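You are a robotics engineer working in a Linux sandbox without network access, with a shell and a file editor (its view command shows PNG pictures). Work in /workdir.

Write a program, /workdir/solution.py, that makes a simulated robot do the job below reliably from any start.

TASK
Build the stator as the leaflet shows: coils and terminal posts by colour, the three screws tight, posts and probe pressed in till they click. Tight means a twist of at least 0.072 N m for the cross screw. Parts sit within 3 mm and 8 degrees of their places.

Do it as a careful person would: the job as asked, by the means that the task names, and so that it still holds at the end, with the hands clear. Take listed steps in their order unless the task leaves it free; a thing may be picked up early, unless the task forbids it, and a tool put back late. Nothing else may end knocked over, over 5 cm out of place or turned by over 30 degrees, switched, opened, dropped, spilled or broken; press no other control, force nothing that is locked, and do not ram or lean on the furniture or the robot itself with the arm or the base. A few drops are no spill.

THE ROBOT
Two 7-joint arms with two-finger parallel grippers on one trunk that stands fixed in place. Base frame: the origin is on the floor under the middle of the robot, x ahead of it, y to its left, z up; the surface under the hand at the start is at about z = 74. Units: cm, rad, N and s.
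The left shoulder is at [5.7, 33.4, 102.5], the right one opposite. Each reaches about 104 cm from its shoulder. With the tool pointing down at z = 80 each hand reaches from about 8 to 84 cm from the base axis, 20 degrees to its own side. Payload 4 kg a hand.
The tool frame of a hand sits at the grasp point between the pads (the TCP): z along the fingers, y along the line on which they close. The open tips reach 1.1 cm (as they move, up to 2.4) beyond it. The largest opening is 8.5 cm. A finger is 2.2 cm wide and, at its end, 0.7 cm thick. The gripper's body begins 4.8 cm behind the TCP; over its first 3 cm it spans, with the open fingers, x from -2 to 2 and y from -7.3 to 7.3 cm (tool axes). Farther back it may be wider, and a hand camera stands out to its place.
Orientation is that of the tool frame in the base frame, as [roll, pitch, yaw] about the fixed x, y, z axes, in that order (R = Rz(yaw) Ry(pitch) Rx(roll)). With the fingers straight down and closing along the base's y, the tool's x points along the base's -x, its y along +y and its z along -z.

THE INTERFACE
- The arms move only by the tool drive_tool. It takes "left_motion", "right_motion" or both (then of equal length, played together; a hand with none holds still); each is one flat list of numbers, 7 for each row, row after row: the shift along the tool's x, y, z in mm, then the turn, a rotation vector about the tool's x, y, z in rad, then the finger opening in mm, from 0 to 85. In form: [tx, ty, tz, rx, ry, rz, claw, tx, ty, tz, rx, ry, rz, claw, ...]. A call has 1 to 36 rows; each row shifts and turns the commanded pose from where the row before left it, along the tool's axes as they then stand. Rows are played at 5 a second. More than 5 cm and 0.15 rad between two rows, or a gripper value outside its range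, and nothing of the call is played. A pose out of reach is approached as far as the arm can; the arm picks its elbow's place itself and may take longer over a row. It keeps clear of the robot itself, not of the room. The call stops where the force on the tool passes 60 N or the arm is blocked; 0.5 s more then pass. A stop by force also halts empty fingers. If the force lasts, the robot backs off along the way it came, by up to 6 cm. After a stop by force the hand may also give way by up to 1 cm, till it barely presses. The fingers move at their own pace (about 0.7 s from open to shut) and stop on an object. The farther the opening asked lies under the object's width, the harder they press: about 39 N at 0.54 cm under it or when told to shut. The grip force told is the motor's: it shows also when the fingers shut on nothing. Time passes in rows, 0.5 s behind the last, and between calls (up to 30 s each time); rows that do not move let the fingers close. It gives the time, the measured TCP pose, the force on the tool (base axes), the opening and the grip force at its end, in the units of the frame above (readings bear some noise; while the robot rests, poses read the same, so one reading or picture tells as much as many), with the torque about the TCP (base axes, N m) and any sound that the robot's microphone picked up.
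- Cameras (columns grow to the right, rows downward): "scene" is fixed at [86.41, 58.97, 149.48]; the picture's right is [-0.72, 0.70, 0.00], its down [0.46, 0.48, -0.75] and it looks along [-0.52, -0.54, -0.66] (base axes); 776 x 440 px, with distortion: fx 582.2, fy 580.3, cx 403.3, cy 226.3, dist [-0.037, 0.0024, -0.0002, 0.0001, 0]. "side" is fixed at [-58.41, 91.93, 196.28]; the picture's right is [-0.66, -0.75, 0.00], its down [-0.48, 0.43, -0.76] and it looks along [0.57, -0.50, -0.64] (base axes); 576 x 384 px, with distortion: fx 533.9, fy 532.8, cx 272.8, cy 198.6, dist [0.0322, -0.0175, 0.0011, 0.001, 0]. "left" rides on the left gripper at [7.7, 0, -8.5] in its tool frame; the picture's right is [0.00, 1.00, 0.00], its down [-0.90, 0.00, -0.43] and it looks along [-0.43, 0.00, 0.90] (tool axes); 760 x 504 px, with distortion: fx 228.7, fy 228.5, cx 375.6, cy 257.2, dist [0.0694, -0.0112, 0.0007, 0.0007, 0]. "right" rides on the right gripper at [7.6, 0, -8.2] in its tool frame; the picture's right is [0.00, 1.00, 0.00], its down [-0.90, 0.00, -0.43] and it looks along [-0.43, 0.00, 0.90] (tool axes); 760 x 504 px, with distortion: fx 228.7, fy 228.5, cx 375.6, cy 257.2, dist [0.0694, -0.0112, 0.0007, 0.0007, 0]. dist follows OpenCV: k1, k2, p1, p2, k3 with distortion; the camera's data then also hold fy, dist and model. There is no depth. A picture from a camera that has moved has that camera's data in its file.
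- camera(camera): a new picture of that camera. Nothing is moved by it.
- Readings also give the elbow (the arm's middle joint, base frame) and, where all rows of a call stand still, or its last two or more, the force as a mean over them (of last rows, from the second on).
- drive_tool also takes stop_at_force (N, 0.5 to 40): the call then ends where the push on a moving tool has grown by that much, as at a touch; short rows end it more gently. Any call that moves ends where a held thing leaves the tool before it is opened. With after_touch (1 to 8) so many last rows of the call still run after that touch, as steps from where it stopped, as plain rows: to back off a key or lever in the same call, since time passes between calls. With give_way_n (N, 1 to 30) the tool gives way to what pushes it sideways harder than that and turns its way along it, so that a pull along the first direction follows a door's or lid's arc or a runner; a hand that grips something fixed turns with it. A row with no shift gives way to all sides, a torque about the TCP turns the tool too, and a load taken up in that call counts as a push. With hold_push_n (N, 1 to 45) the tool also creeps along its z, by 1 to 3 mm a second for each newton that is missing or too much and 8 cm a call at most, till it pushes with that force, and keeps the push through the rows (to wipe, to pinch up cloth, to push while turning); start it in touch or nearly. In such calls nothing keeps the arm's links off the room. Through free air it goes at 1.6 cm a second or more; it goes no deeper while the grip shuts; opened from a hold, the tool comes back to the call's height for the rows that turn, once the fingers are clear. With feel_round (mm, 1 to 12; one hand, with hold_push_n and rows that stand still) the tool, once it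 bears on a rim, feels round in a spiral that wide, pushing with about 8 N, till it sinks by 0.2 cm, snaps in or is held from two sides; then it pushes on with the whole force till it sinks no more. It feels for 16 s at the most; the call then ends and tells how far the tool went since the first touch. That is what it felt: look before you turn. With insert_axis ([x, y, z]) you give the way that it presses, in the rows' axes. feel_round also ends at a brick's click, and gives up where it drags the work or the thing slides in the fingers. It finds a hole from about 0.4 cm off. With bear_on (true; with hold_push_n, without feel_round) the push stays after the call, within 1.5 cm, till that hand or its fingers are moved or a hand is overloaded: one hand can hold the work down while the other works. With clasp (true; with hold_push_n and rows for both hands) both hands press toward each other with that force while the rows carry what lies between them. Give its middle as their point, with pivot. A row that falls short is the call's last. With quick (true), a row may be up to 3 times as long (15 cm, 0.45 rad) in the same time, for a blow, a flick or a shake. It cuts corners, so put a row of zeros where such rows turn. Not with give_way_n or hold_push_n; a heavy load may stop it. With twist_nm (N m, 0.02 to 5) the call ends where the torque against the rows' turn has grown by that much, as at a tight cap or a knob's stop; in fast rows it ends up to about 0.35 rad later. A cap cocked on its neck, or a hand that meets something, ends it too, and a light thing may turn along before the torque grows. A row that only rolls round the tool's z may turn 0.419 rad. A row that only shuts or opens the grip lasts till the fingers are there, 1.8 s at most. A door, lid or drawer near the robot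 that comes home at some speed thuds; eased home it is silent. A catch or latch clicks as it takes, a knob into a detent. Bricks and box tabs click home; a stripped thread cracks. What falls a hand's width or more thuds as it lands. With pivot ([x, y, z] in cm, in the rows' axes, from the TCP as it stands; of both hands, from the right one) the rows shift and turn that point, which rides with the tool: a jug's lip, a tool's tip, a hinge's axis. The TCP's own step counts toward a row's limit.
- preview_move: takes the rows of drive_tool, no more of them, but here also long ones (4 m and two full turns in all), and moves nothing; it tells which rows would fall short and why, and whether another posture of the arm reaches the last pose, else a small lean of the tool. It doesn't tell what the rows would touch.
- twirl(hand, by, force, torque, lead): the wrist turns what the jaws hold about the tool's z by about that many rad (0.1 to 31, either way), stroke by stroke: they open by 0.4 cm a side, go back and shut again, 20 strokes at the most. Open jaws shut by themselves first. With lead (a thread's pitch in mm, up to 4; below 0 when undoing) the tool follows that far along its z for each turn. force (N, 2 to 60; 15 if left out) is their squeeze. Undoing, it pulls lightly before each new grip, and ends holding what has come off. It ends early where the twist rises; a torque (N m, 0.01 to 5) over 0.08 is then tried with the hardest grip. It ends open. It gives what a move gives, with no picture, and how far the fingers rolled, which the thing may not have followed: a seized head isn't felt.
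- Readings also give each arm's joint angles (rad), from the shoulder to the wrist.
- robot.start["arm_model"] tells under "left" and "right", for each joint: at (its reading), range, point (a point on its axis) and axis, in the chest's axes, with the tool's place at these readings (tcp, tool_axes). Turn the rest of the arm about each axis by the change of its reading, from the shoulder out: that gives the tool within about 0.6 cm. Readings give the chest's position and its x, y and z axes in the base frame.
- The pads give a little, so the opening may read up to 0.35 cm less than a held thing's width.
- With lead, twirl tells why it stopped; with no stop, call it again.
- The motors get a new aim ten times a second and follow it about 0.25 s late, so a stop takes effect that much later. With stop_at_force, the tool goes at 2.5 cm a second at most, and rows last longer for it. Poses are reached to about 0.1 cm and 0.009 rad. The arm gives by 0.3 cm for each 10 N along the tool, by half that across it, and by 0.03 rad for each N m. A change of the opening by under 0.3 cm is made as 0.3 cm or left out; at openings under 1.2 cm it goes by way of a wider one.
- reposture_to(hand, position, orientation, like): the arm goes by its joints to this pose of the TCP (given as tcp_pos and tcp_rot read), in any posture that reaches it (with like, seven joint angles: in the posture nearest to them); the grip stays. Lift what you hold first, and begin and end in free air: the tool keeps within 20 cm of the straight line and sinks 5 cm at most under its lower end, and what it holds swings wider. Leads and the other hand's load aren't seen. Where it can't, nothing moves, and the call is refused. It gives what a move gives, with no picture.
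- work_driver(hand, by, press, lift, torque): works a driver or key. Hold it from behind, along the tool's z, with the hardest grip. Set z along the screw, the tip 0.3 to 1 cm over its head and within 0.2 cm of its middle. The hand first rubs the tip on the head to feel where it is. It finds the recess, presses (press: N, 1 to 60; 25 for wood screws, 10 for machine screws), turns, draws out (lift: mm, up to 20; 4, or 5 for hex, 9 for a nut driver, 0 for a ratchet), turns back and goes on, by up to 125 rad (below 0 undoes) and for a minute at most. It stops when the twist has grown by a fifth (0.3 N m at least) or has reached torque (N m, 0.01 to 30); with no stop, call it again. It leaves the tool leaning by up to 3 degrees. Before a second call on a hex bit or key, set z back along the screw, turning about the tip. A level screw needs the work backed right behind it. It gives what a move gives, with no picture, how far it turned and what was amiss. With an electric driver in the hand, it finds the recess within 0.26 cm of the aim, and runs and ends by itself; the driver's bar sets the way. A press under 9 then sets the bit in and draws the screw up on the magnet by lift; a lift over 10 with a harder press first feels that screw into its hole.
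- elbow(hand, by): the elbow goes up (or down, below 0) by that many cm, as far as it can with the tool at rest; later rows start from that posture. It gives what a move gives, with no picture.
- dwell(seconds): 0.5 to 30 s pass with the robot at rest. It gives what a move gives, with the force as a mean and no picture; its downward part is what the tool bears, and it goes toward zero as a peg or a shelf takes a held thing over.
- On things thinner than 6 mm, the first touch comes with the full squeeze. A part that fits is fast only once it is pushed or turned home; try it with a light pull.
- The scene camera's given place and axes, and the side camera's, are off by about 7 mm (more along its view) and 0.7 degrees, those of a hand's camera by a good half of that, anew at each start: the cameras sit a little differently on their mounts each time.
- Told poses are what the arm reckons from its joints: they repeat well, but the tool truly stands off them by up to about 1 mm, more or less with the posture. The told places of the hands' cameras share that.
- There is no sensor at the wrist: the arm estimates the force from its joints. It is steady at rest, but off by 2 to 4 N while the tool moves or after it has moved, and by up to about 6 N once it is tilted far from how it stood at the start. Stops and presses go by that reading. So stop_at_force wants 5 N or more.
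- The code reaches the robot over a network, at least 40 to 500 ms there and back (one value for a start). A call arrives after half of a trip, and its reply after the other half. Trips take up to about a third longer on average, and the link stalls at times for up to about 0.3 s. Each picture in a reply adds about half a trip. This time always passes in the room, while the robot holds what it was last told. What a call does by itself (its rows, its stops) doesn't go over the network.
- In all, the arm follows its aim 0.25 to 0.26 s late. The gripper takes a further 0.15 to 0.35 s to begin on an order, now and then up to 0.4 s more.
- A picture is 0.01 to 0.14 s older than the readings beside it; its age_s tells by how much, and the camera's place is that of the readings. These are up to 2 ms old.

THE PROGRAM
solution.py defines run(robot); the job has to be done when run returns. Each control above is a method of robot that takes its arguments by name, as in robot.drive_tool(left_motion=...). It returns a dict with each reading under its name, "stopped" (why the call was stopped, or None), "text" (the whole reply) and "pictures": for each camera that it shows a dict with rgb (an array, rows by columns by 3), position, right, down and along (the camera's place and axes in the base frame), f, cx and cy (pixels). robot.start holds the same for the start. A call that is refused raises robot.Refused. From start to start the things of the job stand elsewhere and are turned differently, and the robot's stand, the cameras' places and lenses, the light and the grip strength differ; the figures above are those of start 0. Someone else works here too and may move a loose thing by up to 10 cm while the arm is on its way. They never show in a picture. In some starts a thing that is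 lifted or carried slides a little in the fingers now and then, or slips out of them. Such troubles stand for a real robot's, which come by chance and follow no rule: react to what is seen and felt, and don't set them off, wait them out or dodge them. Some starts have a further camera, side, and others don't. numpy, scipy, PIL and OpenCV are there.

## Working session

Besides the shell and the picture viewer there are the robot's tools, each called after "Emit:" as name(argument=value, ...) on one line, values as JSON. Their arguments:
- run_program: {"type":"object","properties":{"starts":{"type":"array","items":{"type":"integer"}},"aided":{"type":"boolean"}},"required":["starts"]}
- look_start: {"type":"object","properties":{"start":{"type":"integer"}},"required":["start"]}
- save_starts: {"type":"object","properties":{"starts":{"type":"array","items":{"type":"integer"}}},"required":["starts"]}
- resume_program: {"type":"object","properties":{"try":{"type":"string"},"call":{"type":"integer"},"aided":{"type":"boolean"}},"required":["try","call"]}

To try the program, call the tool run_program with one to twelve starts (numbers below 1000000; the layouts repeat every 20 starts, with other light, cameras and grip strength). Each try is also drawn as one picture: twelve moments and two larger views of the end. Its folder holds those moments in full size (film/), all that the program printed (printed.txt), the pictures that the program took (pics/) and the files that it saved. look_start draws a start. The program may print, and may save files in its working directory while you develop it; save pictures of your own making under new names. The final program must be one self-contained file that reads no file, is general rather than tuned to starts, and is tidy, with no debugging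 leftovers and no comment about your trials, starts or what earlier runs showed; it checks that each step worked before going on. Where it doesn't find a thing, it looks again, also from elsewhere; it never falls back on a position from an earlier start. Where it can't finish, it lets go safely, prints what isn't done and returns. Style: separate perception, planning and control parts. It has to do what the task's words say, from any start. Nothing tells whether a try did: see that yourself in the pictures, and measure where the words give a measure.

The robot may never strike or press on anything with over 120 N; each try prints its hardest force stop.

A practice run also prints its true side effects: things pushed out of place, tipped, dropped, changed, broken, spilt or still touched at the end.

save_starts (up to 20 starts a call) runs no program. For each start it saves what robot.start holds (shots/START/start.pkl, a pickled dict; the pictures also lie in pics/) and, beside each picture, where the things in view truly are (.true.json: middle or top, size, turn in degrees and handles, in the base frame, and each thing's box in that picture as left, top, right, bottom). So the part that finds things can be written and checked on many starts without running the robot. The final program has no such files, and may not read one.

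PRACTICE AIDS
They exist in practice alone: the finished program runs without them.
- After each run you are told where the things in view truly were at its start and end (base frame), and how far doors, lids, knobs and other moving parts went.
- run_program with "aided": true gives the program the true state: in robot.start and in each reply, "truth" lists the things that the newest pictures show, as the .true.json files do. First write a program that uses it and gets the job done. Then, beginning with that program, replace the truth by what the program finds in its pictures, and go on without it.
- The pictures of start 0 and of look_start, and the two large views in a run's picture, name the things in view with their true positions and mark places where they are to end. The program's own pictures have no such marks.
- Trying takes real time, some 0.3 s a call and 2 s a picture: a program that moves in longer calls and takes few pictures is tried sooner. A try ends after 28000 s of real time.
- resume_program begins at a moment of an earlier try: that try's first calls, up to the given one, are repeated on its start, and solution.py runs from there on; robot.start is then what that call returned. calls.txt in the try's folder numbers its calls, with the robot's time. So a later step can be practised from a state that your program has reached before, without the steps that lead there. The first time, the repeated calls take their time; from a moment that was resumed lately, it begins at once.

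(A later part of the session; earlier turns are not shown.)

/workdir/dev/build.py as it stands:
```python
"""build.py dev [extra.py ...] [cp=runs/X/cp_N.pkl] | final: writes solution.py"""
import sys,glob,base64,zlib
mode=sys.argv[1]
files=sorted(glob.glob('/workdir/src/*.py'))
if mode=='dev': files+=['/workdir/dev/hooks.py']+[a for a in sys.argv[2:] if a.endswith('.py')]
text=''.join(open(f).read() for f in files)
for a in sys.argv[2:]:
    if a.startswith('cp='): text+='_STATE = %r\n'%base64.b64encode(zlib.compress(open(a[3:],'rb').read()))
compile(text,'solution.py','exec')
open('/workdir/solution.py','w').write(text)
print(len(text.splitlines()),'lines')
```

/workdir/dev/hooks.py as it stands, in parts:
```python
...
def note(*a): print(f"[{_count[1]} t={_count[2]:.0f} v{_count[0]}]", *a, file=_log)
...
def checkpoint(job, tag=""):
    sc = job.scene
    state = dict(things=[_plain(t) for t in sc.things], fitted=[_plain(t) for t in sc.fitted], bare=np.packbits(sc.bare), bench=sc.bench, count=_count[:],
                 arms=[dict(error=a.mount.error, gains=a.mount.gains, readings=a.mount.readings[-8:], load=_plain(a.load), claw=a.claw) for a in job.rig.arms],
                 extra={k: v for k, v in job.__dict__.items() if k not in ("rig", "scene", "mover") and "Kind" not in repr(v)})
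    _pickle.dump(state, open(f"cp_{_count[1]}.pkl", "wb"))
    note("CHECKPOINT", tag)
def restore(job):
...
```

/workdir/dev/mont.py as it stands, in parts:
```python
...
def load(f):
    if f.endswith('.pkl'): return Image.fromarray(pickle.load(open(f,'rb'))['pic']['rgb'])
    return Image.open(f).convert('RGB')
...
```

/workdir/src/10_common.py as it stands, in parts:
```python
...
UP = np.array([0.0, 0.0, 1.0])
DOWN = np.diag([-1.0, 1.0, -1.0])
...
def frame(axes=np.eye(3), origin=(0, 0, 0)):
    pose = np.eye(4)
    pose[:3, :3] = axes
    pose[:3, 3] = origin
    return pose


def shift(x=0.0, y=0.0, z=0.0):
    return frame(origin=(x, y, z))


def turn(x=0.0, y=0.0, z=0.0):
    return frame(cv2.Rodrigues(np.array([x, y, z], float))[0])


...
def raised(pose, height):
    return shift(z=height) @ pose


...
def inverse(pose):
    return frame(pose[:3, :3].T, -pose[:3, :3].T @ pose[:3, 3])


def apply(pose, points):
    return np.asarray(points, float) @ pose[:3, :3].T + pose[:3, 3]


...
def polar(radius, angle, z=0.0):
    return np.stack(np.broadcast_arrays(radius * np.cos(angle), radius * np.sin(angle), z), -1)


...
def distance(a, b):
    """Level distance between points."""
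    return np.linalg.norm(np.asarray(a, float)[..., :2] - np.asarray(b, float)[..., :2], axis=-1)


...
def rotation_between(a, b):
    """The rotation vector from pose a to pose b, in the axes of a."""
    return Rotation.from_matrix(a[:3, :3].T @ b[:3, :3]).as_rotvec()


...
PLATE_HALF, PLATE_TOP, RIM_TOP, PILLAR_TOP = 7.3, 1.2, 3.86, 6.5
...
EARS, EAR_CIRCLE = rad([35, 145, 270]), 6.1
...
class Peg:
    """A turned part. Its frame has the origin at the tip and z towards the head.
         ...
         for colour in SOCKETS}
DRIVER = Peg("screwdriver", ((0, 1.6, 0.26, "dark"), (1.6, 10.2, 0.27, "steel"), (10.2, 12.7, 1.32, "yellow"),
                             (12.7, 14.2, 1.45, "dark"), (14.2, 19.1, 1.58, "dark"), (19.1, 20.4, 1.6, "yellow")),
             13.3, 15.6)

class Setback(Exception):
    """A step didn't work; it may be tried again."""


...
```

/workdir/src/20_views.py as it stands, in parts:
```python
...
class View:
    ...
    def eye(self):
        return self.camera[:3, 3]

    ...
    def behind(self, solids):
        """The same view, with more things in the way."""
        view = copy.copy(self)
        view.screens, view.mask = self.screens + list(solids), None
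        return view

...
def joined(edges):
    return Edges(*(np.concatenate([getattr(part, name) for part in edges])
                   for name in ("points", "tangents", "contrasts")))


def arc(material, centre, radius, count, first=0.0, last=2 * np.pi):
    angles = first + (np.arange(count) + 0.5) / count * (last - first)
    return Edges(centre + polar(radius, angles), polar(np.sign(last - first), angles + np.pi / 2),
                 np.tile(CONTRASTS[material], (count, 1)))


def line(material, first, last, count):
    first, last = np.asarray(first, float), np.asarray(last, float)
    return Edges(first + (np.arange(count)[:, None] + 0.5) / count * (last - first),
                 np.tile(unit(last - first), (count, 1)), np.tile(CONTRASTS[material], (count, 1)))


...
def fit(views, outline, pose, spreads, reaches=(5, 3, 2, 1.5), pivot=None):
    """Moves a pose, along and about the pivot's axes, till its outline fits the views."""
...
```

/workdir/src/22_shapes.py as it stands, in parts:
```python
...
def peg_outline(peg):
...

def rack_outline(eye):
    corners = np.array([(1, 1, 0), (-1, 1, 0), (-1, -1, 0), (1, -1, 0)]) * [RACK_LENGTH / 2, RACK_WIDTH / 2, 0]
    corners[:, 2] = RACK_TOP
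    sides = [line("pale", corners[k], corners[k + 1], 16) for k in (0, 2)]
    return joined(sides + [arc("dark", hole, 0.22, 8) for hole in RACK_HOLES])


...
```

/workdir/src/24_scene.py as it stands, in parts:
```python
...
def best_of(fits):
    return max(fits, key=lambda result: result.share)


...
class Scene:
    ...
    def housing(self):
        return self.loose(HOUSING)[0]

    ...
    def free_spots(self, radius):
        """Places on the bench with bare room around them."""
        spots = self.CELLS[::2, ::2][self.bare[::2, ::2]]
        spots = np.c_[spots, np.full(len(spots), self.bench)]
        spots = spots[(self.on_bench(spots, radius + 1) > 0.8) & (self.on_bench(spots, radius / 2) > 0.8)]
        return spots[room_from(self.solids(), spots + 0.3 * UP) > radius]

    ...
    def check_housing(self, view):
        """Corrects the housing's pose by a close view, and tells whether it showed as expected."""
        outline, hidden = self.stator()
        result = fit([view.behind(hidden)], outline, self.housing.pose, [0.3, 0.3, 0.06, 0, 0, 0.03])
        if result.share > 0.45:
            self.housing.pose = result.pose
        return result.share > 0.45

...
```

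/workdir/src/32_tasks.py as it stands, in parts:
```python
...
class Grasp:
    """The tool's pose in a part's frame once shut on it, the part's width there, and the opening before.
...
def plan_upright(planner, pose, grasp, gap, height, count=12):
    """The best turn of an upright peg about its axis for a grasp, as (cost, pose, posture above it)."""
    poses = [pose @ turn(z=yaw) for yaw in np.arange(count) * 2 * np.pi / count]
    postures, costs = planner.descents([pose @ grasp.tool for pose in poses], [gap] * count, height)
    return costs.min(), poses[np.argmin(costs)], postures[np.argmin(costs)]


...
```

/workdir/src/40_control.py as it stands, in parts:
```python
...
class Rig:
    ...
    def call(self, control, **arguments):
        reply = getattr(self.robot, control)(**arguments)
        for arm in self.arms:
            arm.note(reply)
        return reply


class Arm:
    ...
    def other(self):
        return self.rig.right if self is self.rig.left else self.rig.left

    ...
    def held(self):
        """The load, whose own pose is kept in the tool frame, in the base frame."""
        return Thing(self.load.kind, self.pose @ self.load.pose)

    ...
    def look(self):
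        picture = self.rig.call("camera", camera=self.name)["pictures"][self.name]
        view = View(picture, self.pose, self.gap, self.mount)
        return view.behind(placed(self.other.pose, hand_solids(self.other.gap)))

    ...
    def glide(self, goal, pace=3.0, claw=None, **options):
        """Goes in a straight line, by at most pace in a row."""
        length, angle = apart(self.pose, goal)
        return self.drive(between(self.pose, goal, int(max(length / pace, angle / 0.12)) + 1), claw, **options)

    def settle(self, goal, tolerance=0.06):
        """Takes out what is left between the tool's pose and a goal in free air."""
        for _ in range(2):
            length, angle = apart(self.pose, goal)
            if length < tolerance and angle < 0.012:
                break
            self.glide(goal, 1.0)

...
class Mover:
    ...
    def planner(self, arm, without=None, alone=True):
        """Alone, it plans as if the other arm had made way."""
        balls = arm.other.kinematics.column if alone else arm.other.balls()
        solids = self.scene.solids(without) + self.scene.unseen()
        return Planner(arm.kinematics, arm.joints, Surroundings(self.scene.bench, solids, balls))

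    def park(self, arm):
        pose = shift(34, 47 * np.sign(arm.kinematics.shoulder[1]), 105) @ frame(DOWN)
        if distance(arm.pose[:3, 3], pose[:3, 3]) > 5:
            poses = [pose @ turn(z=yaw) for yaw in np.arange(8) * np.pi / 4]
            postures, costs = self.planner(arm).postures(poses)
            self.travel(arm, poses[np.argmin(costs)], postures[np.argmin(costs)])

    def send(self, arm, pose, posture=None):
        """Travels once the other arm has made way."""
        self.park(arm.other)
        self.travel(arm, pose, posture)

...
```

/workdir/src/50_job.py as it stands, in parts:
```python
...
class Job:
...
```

View /workdir/tmp/a.png

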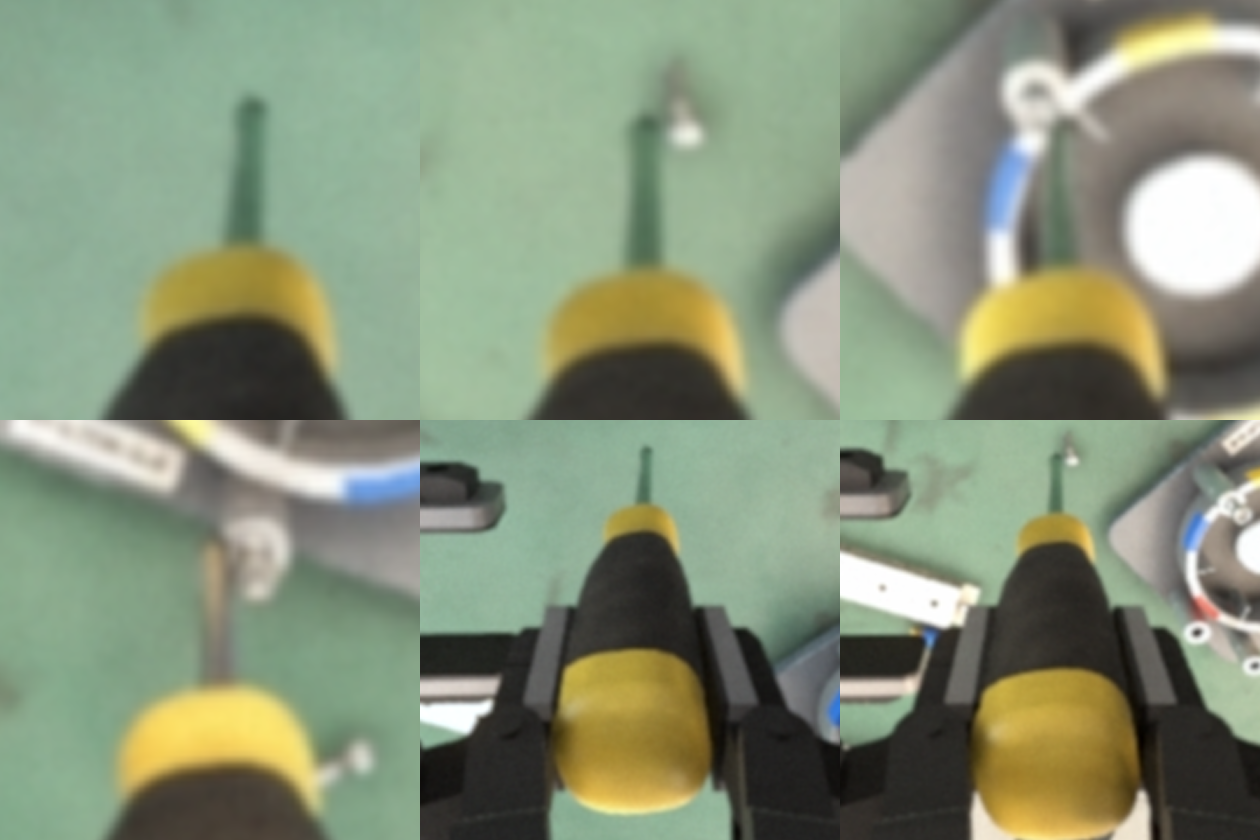

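```bash
cd /workdir && python - <<'EOF'
p='/workdir/src/10_common.py'; s=open(p).read()
a=s.index('DRIVER = Peg('); b=s.index('class Setback')
s=s[:a]+'''DRIVER = Peg("screwdriver", ((0, 1.7, 0.27, "dark"), (1.7, 10.2, 0.27, "steel"), (10.2, 12.7, 1.28, "yellow"),
                             (12.7, 18.85, 1.58, "dark"), (18.85, 20.4, 1.64, "yellow")), 13.0, 15.3)


'''+s[b:]
open(p,'w').write(s)
p='/workdir/src/22_shapes.py'; s=open(p).read()
s=s.replace('''def rack_outline(eye):''','''def driver_outline(eye):
    """The driver's edges, but for where it is pointed or rounded."""
    edges = peg_outline(DRIVER)(eye)
    heights = edges.points[:, 2]
    return edges[~np.any([(low < heights) & (heights < high)
                          for low, high in ((-1, 0.5), (10.1, 11), (12.75, 14.8), (19.5, 21))], 0)]


def bit_outline(eye):
    """The end of the driver's shaft, which looks dark from the hand that holds it."""
    radius, toward = DRIVER.sections[0][2], np.arctan2(eye[1], eye[0])
    side = polar(radius, toward + np.pi / 2)
    return joined([line("dark", side + 0.6 * UP, side + 5 * UP, 12), line("dark", 5 * UP - side, 0.6 * UP - side, 12),
                   arc("dark", 0.5 * UP, radius, 8, toward - 0.8, toward + 0.8)])


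def rack_outline(eye):''')
open(p,'w').write(s)
EOF
cat > dev/exp/e11.py <<'EOF'


def run(robot):
    job = Job(robot); restore(job); sc = job.scene
    def truth(name): return [(t["centre"], t["tilt"], t["yaw"]) for t in job.rig.last["truth"] if name in t["name"]]
    arm = job.rig.left; other = arm.other
    other.glide(other.pose @ shift(z=-6))
    job.mover.park(other)
    def upright_over(point, height):
        g = Grasp(shift(z=arm.load.pose[2, 3]) @ frame(DOWN), 3, 3)
        _, pose, posture = plan_upright(job.mover.planner(arm), shift(*point), g, 3, height)
        return pose @ g.tool, posture
    def tip_to(tool, point): return shift(*(point - apply(tool, arm.load.pose[:3, 3]))) @ tool
    spots = sc.free_spots(6); spot = spots[np.argmin(distance(spots, sc.housing.middle))]
    tool, posture = upright_over(spot, 3)
    job.mover.send(arm, raised(tool, 3), posture)
    arm.glide(raised(tool, 1.3), 1); arm.glide(raised(tool, -1), .15, stop_at_force=6)
    dz = arm.pose[2, 3] - tool[2, 3]; note("touch", dz, arm.force)
    arm.load.pose = shift(z=dz) @ arm.load.pose
    arm.glide(raised(tool, 3))
    def measure():
        view = arm.look(); grip = view.tool @ shift(z=1.2)
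        fits = [fit([view], bit_outline, grip @ turn(a, b) @ inverse(grip) @ view.tool @ arm.load.pose, [0, 0, 0, .03, .03, 0], (4, 3, 2, 1.5), grip) for a in (-.03, 0, .03) for b in (-.04, 0, .04)]
        f = best_of(fits); arm.load.pose = inverse(view.tool) @ f.pose
        note("tip", arm.load.pose[:3, 3], np.array([g.share for g in fits]), truth("driver"), arm.held.middle)
    measure(); checkpoint(job)
    for angle in EARS[:2]:
        head = apply(sc.housing.pose, polar(EAR_CIRCLE, angle, PILLAR_TOP + 1.7))
        tool, posture = upright_over(head, 4)
        job.mover.send(arm, raised(tip_to(tool, head), 4), posture)
        view = arm.look(); old = sc.housing.pose
        note("housing", sc.check_housing(view.behind(arm.held.solids)), (sc.housing.pose - old)[:3, 3], truth("cross screw"))
        head = apply(sc.housing.pose, polar(EAR_CIRCLE, angle, PILLAR_TOP + 1.7))
        goal = tip_to(tool, head + .6 * UP)
        arm.glide(goal, 1); arm.settle(goal); note("aim", head, arm.held.pose[:3, 3], arm.joints)
        checkpoint(job, "aimed")
        for k in range(3):
            r = job.rig.call("work_driver", hand=arm.name, by=60, press=10, lift=4, torque=.15)
            note(r["text"][-1500:] if k == 0 else "")
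            arm.look(); note("after", arm.held.pose[:3, 3], rotation_between(goal, arm.pose), arm.joints, arm.force, arm.gap, truth("cross screw"))
            if r["stopped"]: break
        arm.glide(raised(arm.pose, 4))
EOF
python dev/build.py dev dev/exp/e11.py cp=runs/032_start0/cp_378.pkl
```

```text
2098 lines
```

Emit:
resume_program(try="032_start0", call=378, aided=true)

```text
start 0: the program ran to its end; ended at 919 s after 26 calls; force stops 0; side effects: st driver is still touched; picture: runs/033_start0/film.png
truly, at the start (base frame, cm): stator housing middle [41.1, 1.2, 77.3], turned -26.0 degrees; red stator coil middle [33.6, 17.3, 77.1], turned 15.0 degrees; yellow stator coil middle [57.7, 25.6, 77.1], turned -81.0 degrees; blue stator coil middle [33.5, 44.4, 77.1], turned 132.0 degrees; red stator coil middle [48.4, 30.8, 77.1], turned 9.0 degrees; yellow stator coil middle [42.5, 20.5, 77.1], turned -7.0 degrees; blue stator coil middle [33.8, 27.3, 77.1], turned 22.0 degrees; connection ring middle [32.1, -24.6, 74.9], turned -97.0 degrees; cross screw middle [39.9, -12.3, 74.3], turned 153.0 degrees; cross screw middle [61.2, -3.8, 74.3], turned -24.0 degrees; cross screw middle [59.2, -7.5, 74.4], turned 104.0 degrees; red terminal post middle [53.0, -31.6, 76.1], turned -90.0 degrees; yellow terminal post middle [53.0, -35.2, 76.1], turned -90.0 degrees; blue terminal post middle [56.1, -16.5, 74.7], turned 87.0 degrees; temperature probe middle [57.9, -25.8, 74.7], turned 16.0 degrees; leaflet middle [77.1, -10.8, 87.3], turned -82.0 degrees
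truly, at the end (base frame, cm): stator housing middle [41.1, 1.2, 77.3], turned -26.0 degrees; red stator coil middle [38.2, 2.7, 78.4], turned 154.0 degrees; yellow stator coil middle [38.4, -0.6, 78.4], turned -145.0 degrees; blue stator coil middle [41.3, -2.0, 78.4], turned -86.0 degrees; red stator coil middle [44.0, -0.2, 78.4], turned -26.0 degrees; yellow stator coil middle [43.8, 3.0, 78.4], turned 34.0 degrees; blue stator coil middle [40.8, 4.4, 78.4], turned 93.0 degrees; connection ring middle [40.7, 0.5, 81.5], turned -26.0 degrees; cross screw middle [47.1, 2.2, 80.7], turned 163.0 degrees; cross screw middle [61.2, -3.8, 74.3], turned -24.0 degrees; cross screw middle [38.2, 6.6, 81.2], turned 155.0 degrees; red terminal post middle [36.7, 1.0, 83.2], turned -42.0 degrees; yellow terminal post middle [43.6, -2.4, 83.2], turned -54.0 degrees; blue terminal post middle [56.1, -16.5, 74.7], turned 87.0 degrees; temperature probe middle [46.8, -1.5, 79.8], turned -88.0 degrees; cross screwdriver middle [37.6, 7.5, 95.3], turned -127.0 degrees
```

```bash
cd /workdir && cat runs/033_start0/log.txt | cut -c1-420
```

```text
[384 t=728 v0]    drive_tool: stopped in row 10 (left hand): the force on the tool changed by as much as was asked | 
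[384 t=728 v0] touch 0.40015472605180946 [1.  0.2 0.4]
[386 t=729 v1] tip [ 0.64  0.81 18.29] [0.81 0.75 0.97 0.   0.   0.   0.   0.   0.  ] [([48.1, 13.3, 86.8], 90, 72.0)] [48.39 13.11 86.83]
[386 t=729 v1] CHECKPOINT 
[388 t=731 v2] housing True [-0.01  0.04 -0.02] [([47.1, 2.2, 81.2], 0, -173.0), ([61.2, -3.8, 74.3], 81, -24.0), ([38.2, 6.6, 81.2], 0, 152.0), ([46.1, 2.4, 96.5], 89, 83.0)]
[391 t=735 v2] aim [47.05  2.28 82.29] [47.08  2.27 82.88] [ 0.71  0.5   0.09  1.31 -0.04  1.34 -1.67]
[391 t=735 v2] CHECKPOINT aimed
[392 t=791 v2]    work_driver: None | turned: 14.242
[392 t=791 v2] clock: 790.9
left_tcp_pos: [46.91, 2.47, 100.57]
left_tcp_rot: [-3.117, 0.039, 2.519]
left_ft_force: [1.7, -1.4, -0.2]
left_torque: [0.14, 0.36, 0.08]
left_finger_gap: 2.96
left_grasp_force: 35.5
left_joint angles: [0.452, 0.503, -0.283, 1.347, 0.119, 1.271, 3.033]
left_elbow: [24.3, 24.69, 139.41]
right_tcp_pos: [34.01, -47.01, 105.02]
right_tcp_rot: [3.138, -0.002, 1.571]
right_ft_force: [0.9, 0.2, -1.3]
right_torque: [-0.02, 0.13, 0.05]
right_finger_gap: 4.49
right_grasp_force: 0.1
right_joint angles: [-0.579, 0.028, -0.112, 1.82, 0.0, 1.292, 2.039]
right_elbow: [6.6, -34.0, 144.49]
chest position: [-0.0, -0.0, 102.49]
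chest axes: [[1.0, 0.0, 0.0], [0.0, 1.0, 0.0], [0.0, 0.0, 1.0]]
turned: 14.242
[393 t=791 v3] after [47.18  2.72 82.26] [-0.01 -0.05 -1.47] [ 0.45  0.5  -0.28  1.35  0.12  1.27  3.03] [ 1.7 -1.4 -0.2] 2.96 [([47.1, 2.2, 81.0], 0, 150.0), ([61.2, -3.8, 74.3], 81, -24.0), ([38.2, 6.6, 81.2], 0, 152.0), ([46.7, 2.0, 92.4], 86, -107.0)]
[394 t=838 v3]    work_driver: None | turned: 14.259
[394 t=838 v3] 
[395 t=838 v4] after [46.94  2.9  82.08] [-0.01 -0.03 -1.68] [ 0.63  0.49 -0.01  1.34 -0.    1.28  2.92] [ 1.2 -0.5  0.8] 2.92 [([47.1, 2.2, 80.8], 0, 71.0), ([61.2, -3.8, 74.3], 81, -24.0), ([38.2, 6.6, 81.2], 0, 152.0), ([46.8, 1.9, 92.2], 87, -98.0)]
[396 t=883 v4]    work_driver: the twist has grown | turned: 11.013
[396 t=883 v4] 
[397 t=883 v5] after [47.15  1.41 81.47] [ 0.02 -0.    1.49] [ 1.12  0.63  0.87  1.32 -0.46  1.41  0.17] [ 0.8 -0.4  1.4] 2.92 [([47.1, 2.2, 80.7], 0, 163.0), ([61.2, -3.8, 74.3], 81, -24.0), ([38.2, 6.6, 81.2], 0, 152.0), ([47.3, 2.5, 91.6], 87, 70.0)]
[400 t=888 v6] housing True [-0.02 -0.01 -0.02] [([47.1, 2.2, 80.7], 0, 163.0), ([61.2, -3.8, 74.3], 81, -24.0), ([38.2, 6.6, 81.2], 0, 152.0), ([38.9, 7.7, 96.5], 87, 22.0)]
[401 t=889 v6] aim [38.06  6.68 82.27] [38.04  6.68 82.88] [ 0.72  0.28  0.08  1.65 -0.02  1.22  0.41]
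[401 t=889 v6] CHECKPOINT aimed
[402 t=917 v6]    work_driver: the bit has slid off the head | turned: 0.0
[402 t=917 v6] clock: 917.0
left_tcp_pos: [38.01, 7.85, 99.43]
left_tcp_rot: [-3.115, -0.017, 2.627]
left_ft_force: [0.4, -0.4, 0.1]
left_torque: [0.06, 0.14, 0.01]
left_finger_gap: 2.92
left_grasp_force: 35.4
left_joint angles: [0.3, 0.333, -0.461, 1.669, 0.126, 1.187, 2.868]
left_elbow: [19.11, 29.59, 142.29]
right_tcp_pos: [34.01, -47.01, 105.02]
right_tcp_rot: [3.138, -0.002, 1.571]
right_ft_force: [0.9, 0.8, -0.3]
right_torque: [-0.24, 0.15, -0.05]
right_finger_gap: 4.49
right_grasp_force: 0.1
right_joint angles: [-0.578, 0.028, -0.11, 1.82, 0.0, 1.292, 2.039]
right_elbow: [6.6, -34.0, 144.49]
chest position: [-0.0, -0.0, 102.49]
chest axes: [[1.0, 0.0, 0.0], [0.0, 1.0, 0.0], [0.0, 0.0, 1.0]]
turned: 0.0
stopped: the bit has slid off the head
[403 t=917 v7] after [37.34  8.6  81.14] [-0.01  0.04  2.61] [ 0.3   0.33 -0.46  1.67  0.13  1.19  2.87] [ 0.4 -0.4  0.1] 2.92 [([47.1, 2.2, 80.7], 0, 163.0), ([61.2, -3.8, 74.3], 81, -24.0), ([38.2, 6.6, 81.2], 0, 155.0), ([37.6, 7.5, 91.3], 85, -127.0)]
```

```bash
cd /workdir
cat > dev/exp/e12.py <<'EOF'


def run(robot):
    job = Job(robot); restore(job); sc = job.scene
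    def truth(name): return [(t["centre"], t["tilt"], t["yaw"]) for t in job.rig.last["truth"] if name in t["name"] and distance(t["centre"], (47, 2)) < 8]
    arm = job.rig.left
    for torque in (.15, .15, .2, .25, .3, .4, .5, .7, 1.0):
        r = job.rig.call("work_driver", hand=arm.name, by=8, press=10, lift=4, torque=torque)
        arm.look(); note("after", torque, r["turned"], r["left_torque"], arm.pose[:3, 3], truth("cross screw"), truth("housing"))
        if "crack" in r["text"] or "slid" in r["text"]: break
EOF
python dev/build.py dev dev/exp/e12.py cp=runs/033_start0/cp_391.pkl
```

```text
2066 lines
```

Emit:
resume_program(try="033_start0", call=397, aided=true)

```text
start 0: the program ran to its end; ended at 963 s after 18 calls; force stops 0; side effects: st driver is still touched; picture: runs/034_start0/film.png
truly, at the start (base frame, cm): stator housing middle [41.1, 1.2, 77.3], turned -26.0 degrees; red stator coil middle [33.6, 17.3, 77.1], turned 15.0 degrees; yellow stator coil middle [57.7, 25.6, 77.1], turned -81.0 degrees; blue stator coil middle [33.5, 44.4, 77.1], turned 132.0 degrees; red stator coil middle [48.4, 30.8, 77.1], turned 9.0 degrees; yellow stator coil middle [42.5, 20.5, 77.1], turned -7.0 degrees; blue stator coil middle [33.8, 27.3, 77.1], turned 22.0 degrees; connection ring middle [32.1, -24.6, 74.9], turned -97.0 degrees; cross screw middle [39.9, -12.3, 74.3], turned 153.0 degrees; cross screw middle [61.2, -3.8, 74.3], turned -24.0 degrees; cross screw middle [59.2, -7.5, 74.4], turned 104.0 degrees; red terminal post middle [53.0, -31.6, 76.1], turned -90.0 degrees; yellow terminal post middle [53.0, -35.2, 76.1], turned -90.0 degrees; blue terminal post middle [56.1, -16.5, 74.7], turned 87.0 degrees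; temperature probe middle [57.9, -25.8, 74.7], turned 16.0 degrees; leaflet middle [77.1, -10.8, 87.3], turned -82.0 degrees
truly, at the end (base frame, cm): stator housing middle [41.1, 1.2, 77.3], turned -26.0 degrees; red stator coil middle [38.2, 2.7, 78.4], turned 154.0 degrees; yellow stator coil middle [38.4, -0.6, 78.4], turned -145.0 degrees; blue stator coil middle [41.3, -2.0, 78.4], turned -86.0 degrees; red stator coil middle [44.0, -0.2, 78.4], turned -26.0 degrees; yellow stator coil middle [43.8, 3.0, 78.4], turned 34.0 degrees; blue stator coil middle [40.8, 4.5, 78.4], turned 93.0 degrees; connection ring middle [40.7, 0.5, 81.5], turned -26.0 degrees; cross screw middle [47.1, 2.2, 80.7], turned 67.0 degrees; cross screw middle [61.2, -3.8, 74.3], turned -24.0 degrees; cross screw middle [38.2, 6.6, 81.2], turned 152.0 degrees; red terminal post middle [36.7, 1.0, 83.2], turned -42.0 degrees; yellow terminal post middle [43.6, -2.4, 83.2], turned -54.0 degrees; blue terminal post middle [56.1, -16.5, 74.7], turned 87.0 degrees; temperature probe middle [46.8, -1.5, 79.8], turned -88.0 degrees; cross screwdriver middle [46.8, 2.4, 91.6], turned 157.0 degrees
```

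```bash
cd /workdir; cat runs/034_start0/log.txt | tail -60; ls; ls src dev dev/exp runs
```

```text
[392 t=891 v0]    work_driver: the twist has grown | turned: 0.0
[393 t=891 v1] after 0.15 0.0 [0.13, 0.13, 0.08] [47.08  2.19 99.76] [([47.1, 2.2, 80.7], 0, 153.0), ([47.3, 2.5, 91.6], 87, 62.0)] [([41.1, 1.2, 77.3], 0, -26.0)]
[394 t=899 v1]    work_driver: the twist has grown | turned: 0.0
[395 t=899 v2] after 0.15 0.0 [0.23, 0.36, 0.16] [47.12  2.18 99.76] [([47.1, 2.2, 80.7], 0, 144.0), ([47.4, 2.4, 91.6], 87, 55.0)] [([41.1, 1.2, 77.3], 0, -26.0)]
[396 t=907 v2]    work_driver: the twist has grown | turned: 0.0
[397 t=907 v3] after 0.2 0.0 [0.3, 0.22, 0.16] [47.2   2.09 99.79] [([47.1, 2.2, 80.7], 0, 132.0), ([47.5, 2.3, 91.6], 87, 50.0)] [([41.1, 1.2, 77.3], 0, -26.0)]
[398 t=915 v3]    work_driver: the twist has grown | turned: 0.0
[399 t=915 v4] after 0.25 0.0 [0.11, 0.08, 0.05] [47.13  2.17 99.77] [([47.1, 2.2, 80.7], 0, 122.0), ([47.5, 2.3, 91.6], 87, 35.0)] [([41.1, 1.2, 77.3], 0, -26.0)]
[400 t=930 v4]    work_driver: the twist has grown | turned: 0.0
[401 t=930 v5] after 0.3 0.0 [0.3, 0.18, 0.17] [47.18  2.27 99.78] [([47.1, 2.2, 80.7], 0, 111.0), ([46.8, 2.2, 91.6], 86, -153.0)] [([41.1, 1.2, 77.3], 0, -26.0)]
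[402 t=938 v5]    work_driver: the twist has grown | turned: 0.07
[403 t=938 v6] after 0.4 0.07 [0.06, 0.33, 0.11] [47.2   2.3  99.78] [([47.1, 2.2, 80.7], 0, 100.0), ([46.8, 2.2, 91.6], 86, -163.0)] [([41.1, 1.2, 77.3], 0, -26.0)]
[404 t=946 v6]    work_driver: the twist has grown | turned: 0.0
[405 t=946 v7] after 0.5 0.0 [0.36, 0.07, 0.21] [47.21  2.28 99.78] [([47.1, 2.2, 80.7], 0, 91.0), ([46.8, 2.3, 91.6], 86, -174.0)] [([41.1, 1.2, 77.3], 0, -26.0)]
[406 t=954 v7]    work_driver: the twist has grown | turned: 0.0
[407 t=954 v8] after 0.7 0.0 [0.23, 0.33, 0.03] [47.2   2.24 99.78] [([47.1, 2.2, 80.7], 0, 83.0), ([46.8, 2.3, 91.6], 86, 178.0)] [([41.1, 1.2, 77.3], 0, -26.0)]
[408 t=962 v8]    work_driver: the twist has grown | turned: 0.07
[409 t=962 v9] after 1.0 0.07 [0.25, 0.35, 0.01] [47.15  2.2  99.78] [([47.1, 2.2, 80.7], 0, 67.0), ([46.8, 2.4, 91.6], 87, 156.0)] [([41.1, 1.2, 77.3], 0, -26.0)]
dev
pics
runs
shots
solution.py
src
start0
tmp
dev:
base0.py
build.py
cam0.py
exp
hooks.py
lib.py
meas.py
meas2.py
mont.py
summ.py
t1.py
t10.py
t11.py
t12.py
t13.py
t14.py
t15.py
t16.py
t2.py
t3.py
t4.py
t5.py
t6.py
t7.py
t8.py
t9.py

dev/exp:
base.py
e1.py
e10.py
e11.py
e12.py
e2.py
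e3.py
e4.py
e5.py
e6.py
e7.py
e8.py
e9.py

runs:
004_start0
005_start0
006_start0
007_start0
008_start0
009_start0
010_start0
011_start0
012_start0
013_start0
014_start0
015_start0
016_start0
017_start0
018_start0
019_start0
020_start0
020_start1
020_start2
020_start3
020_start4
020_start5
021_start10
021_start11
021_start12
021_start13
021_start15
021_start16
021_start17
021_start18
021_start19
021_start6
021_start8
021_start9
022_start0
022_start16
022_start3
023_start1
023_start14
023_start16
023_start19
023_start2
023_start3
023_start4
023_start5
023_start6
023_start7
024_start0
024_start1
024_start7
025_start0
026_start0
027_start0
028_start0
029_start0
030_start0
031_start0
032_start0
033_start0
034_start0

src:
10_common.py
20_views.py
22_shapes.py
24_scene.py
30_planning.py
32_tasks.py
40_control.py
50_job.py
```

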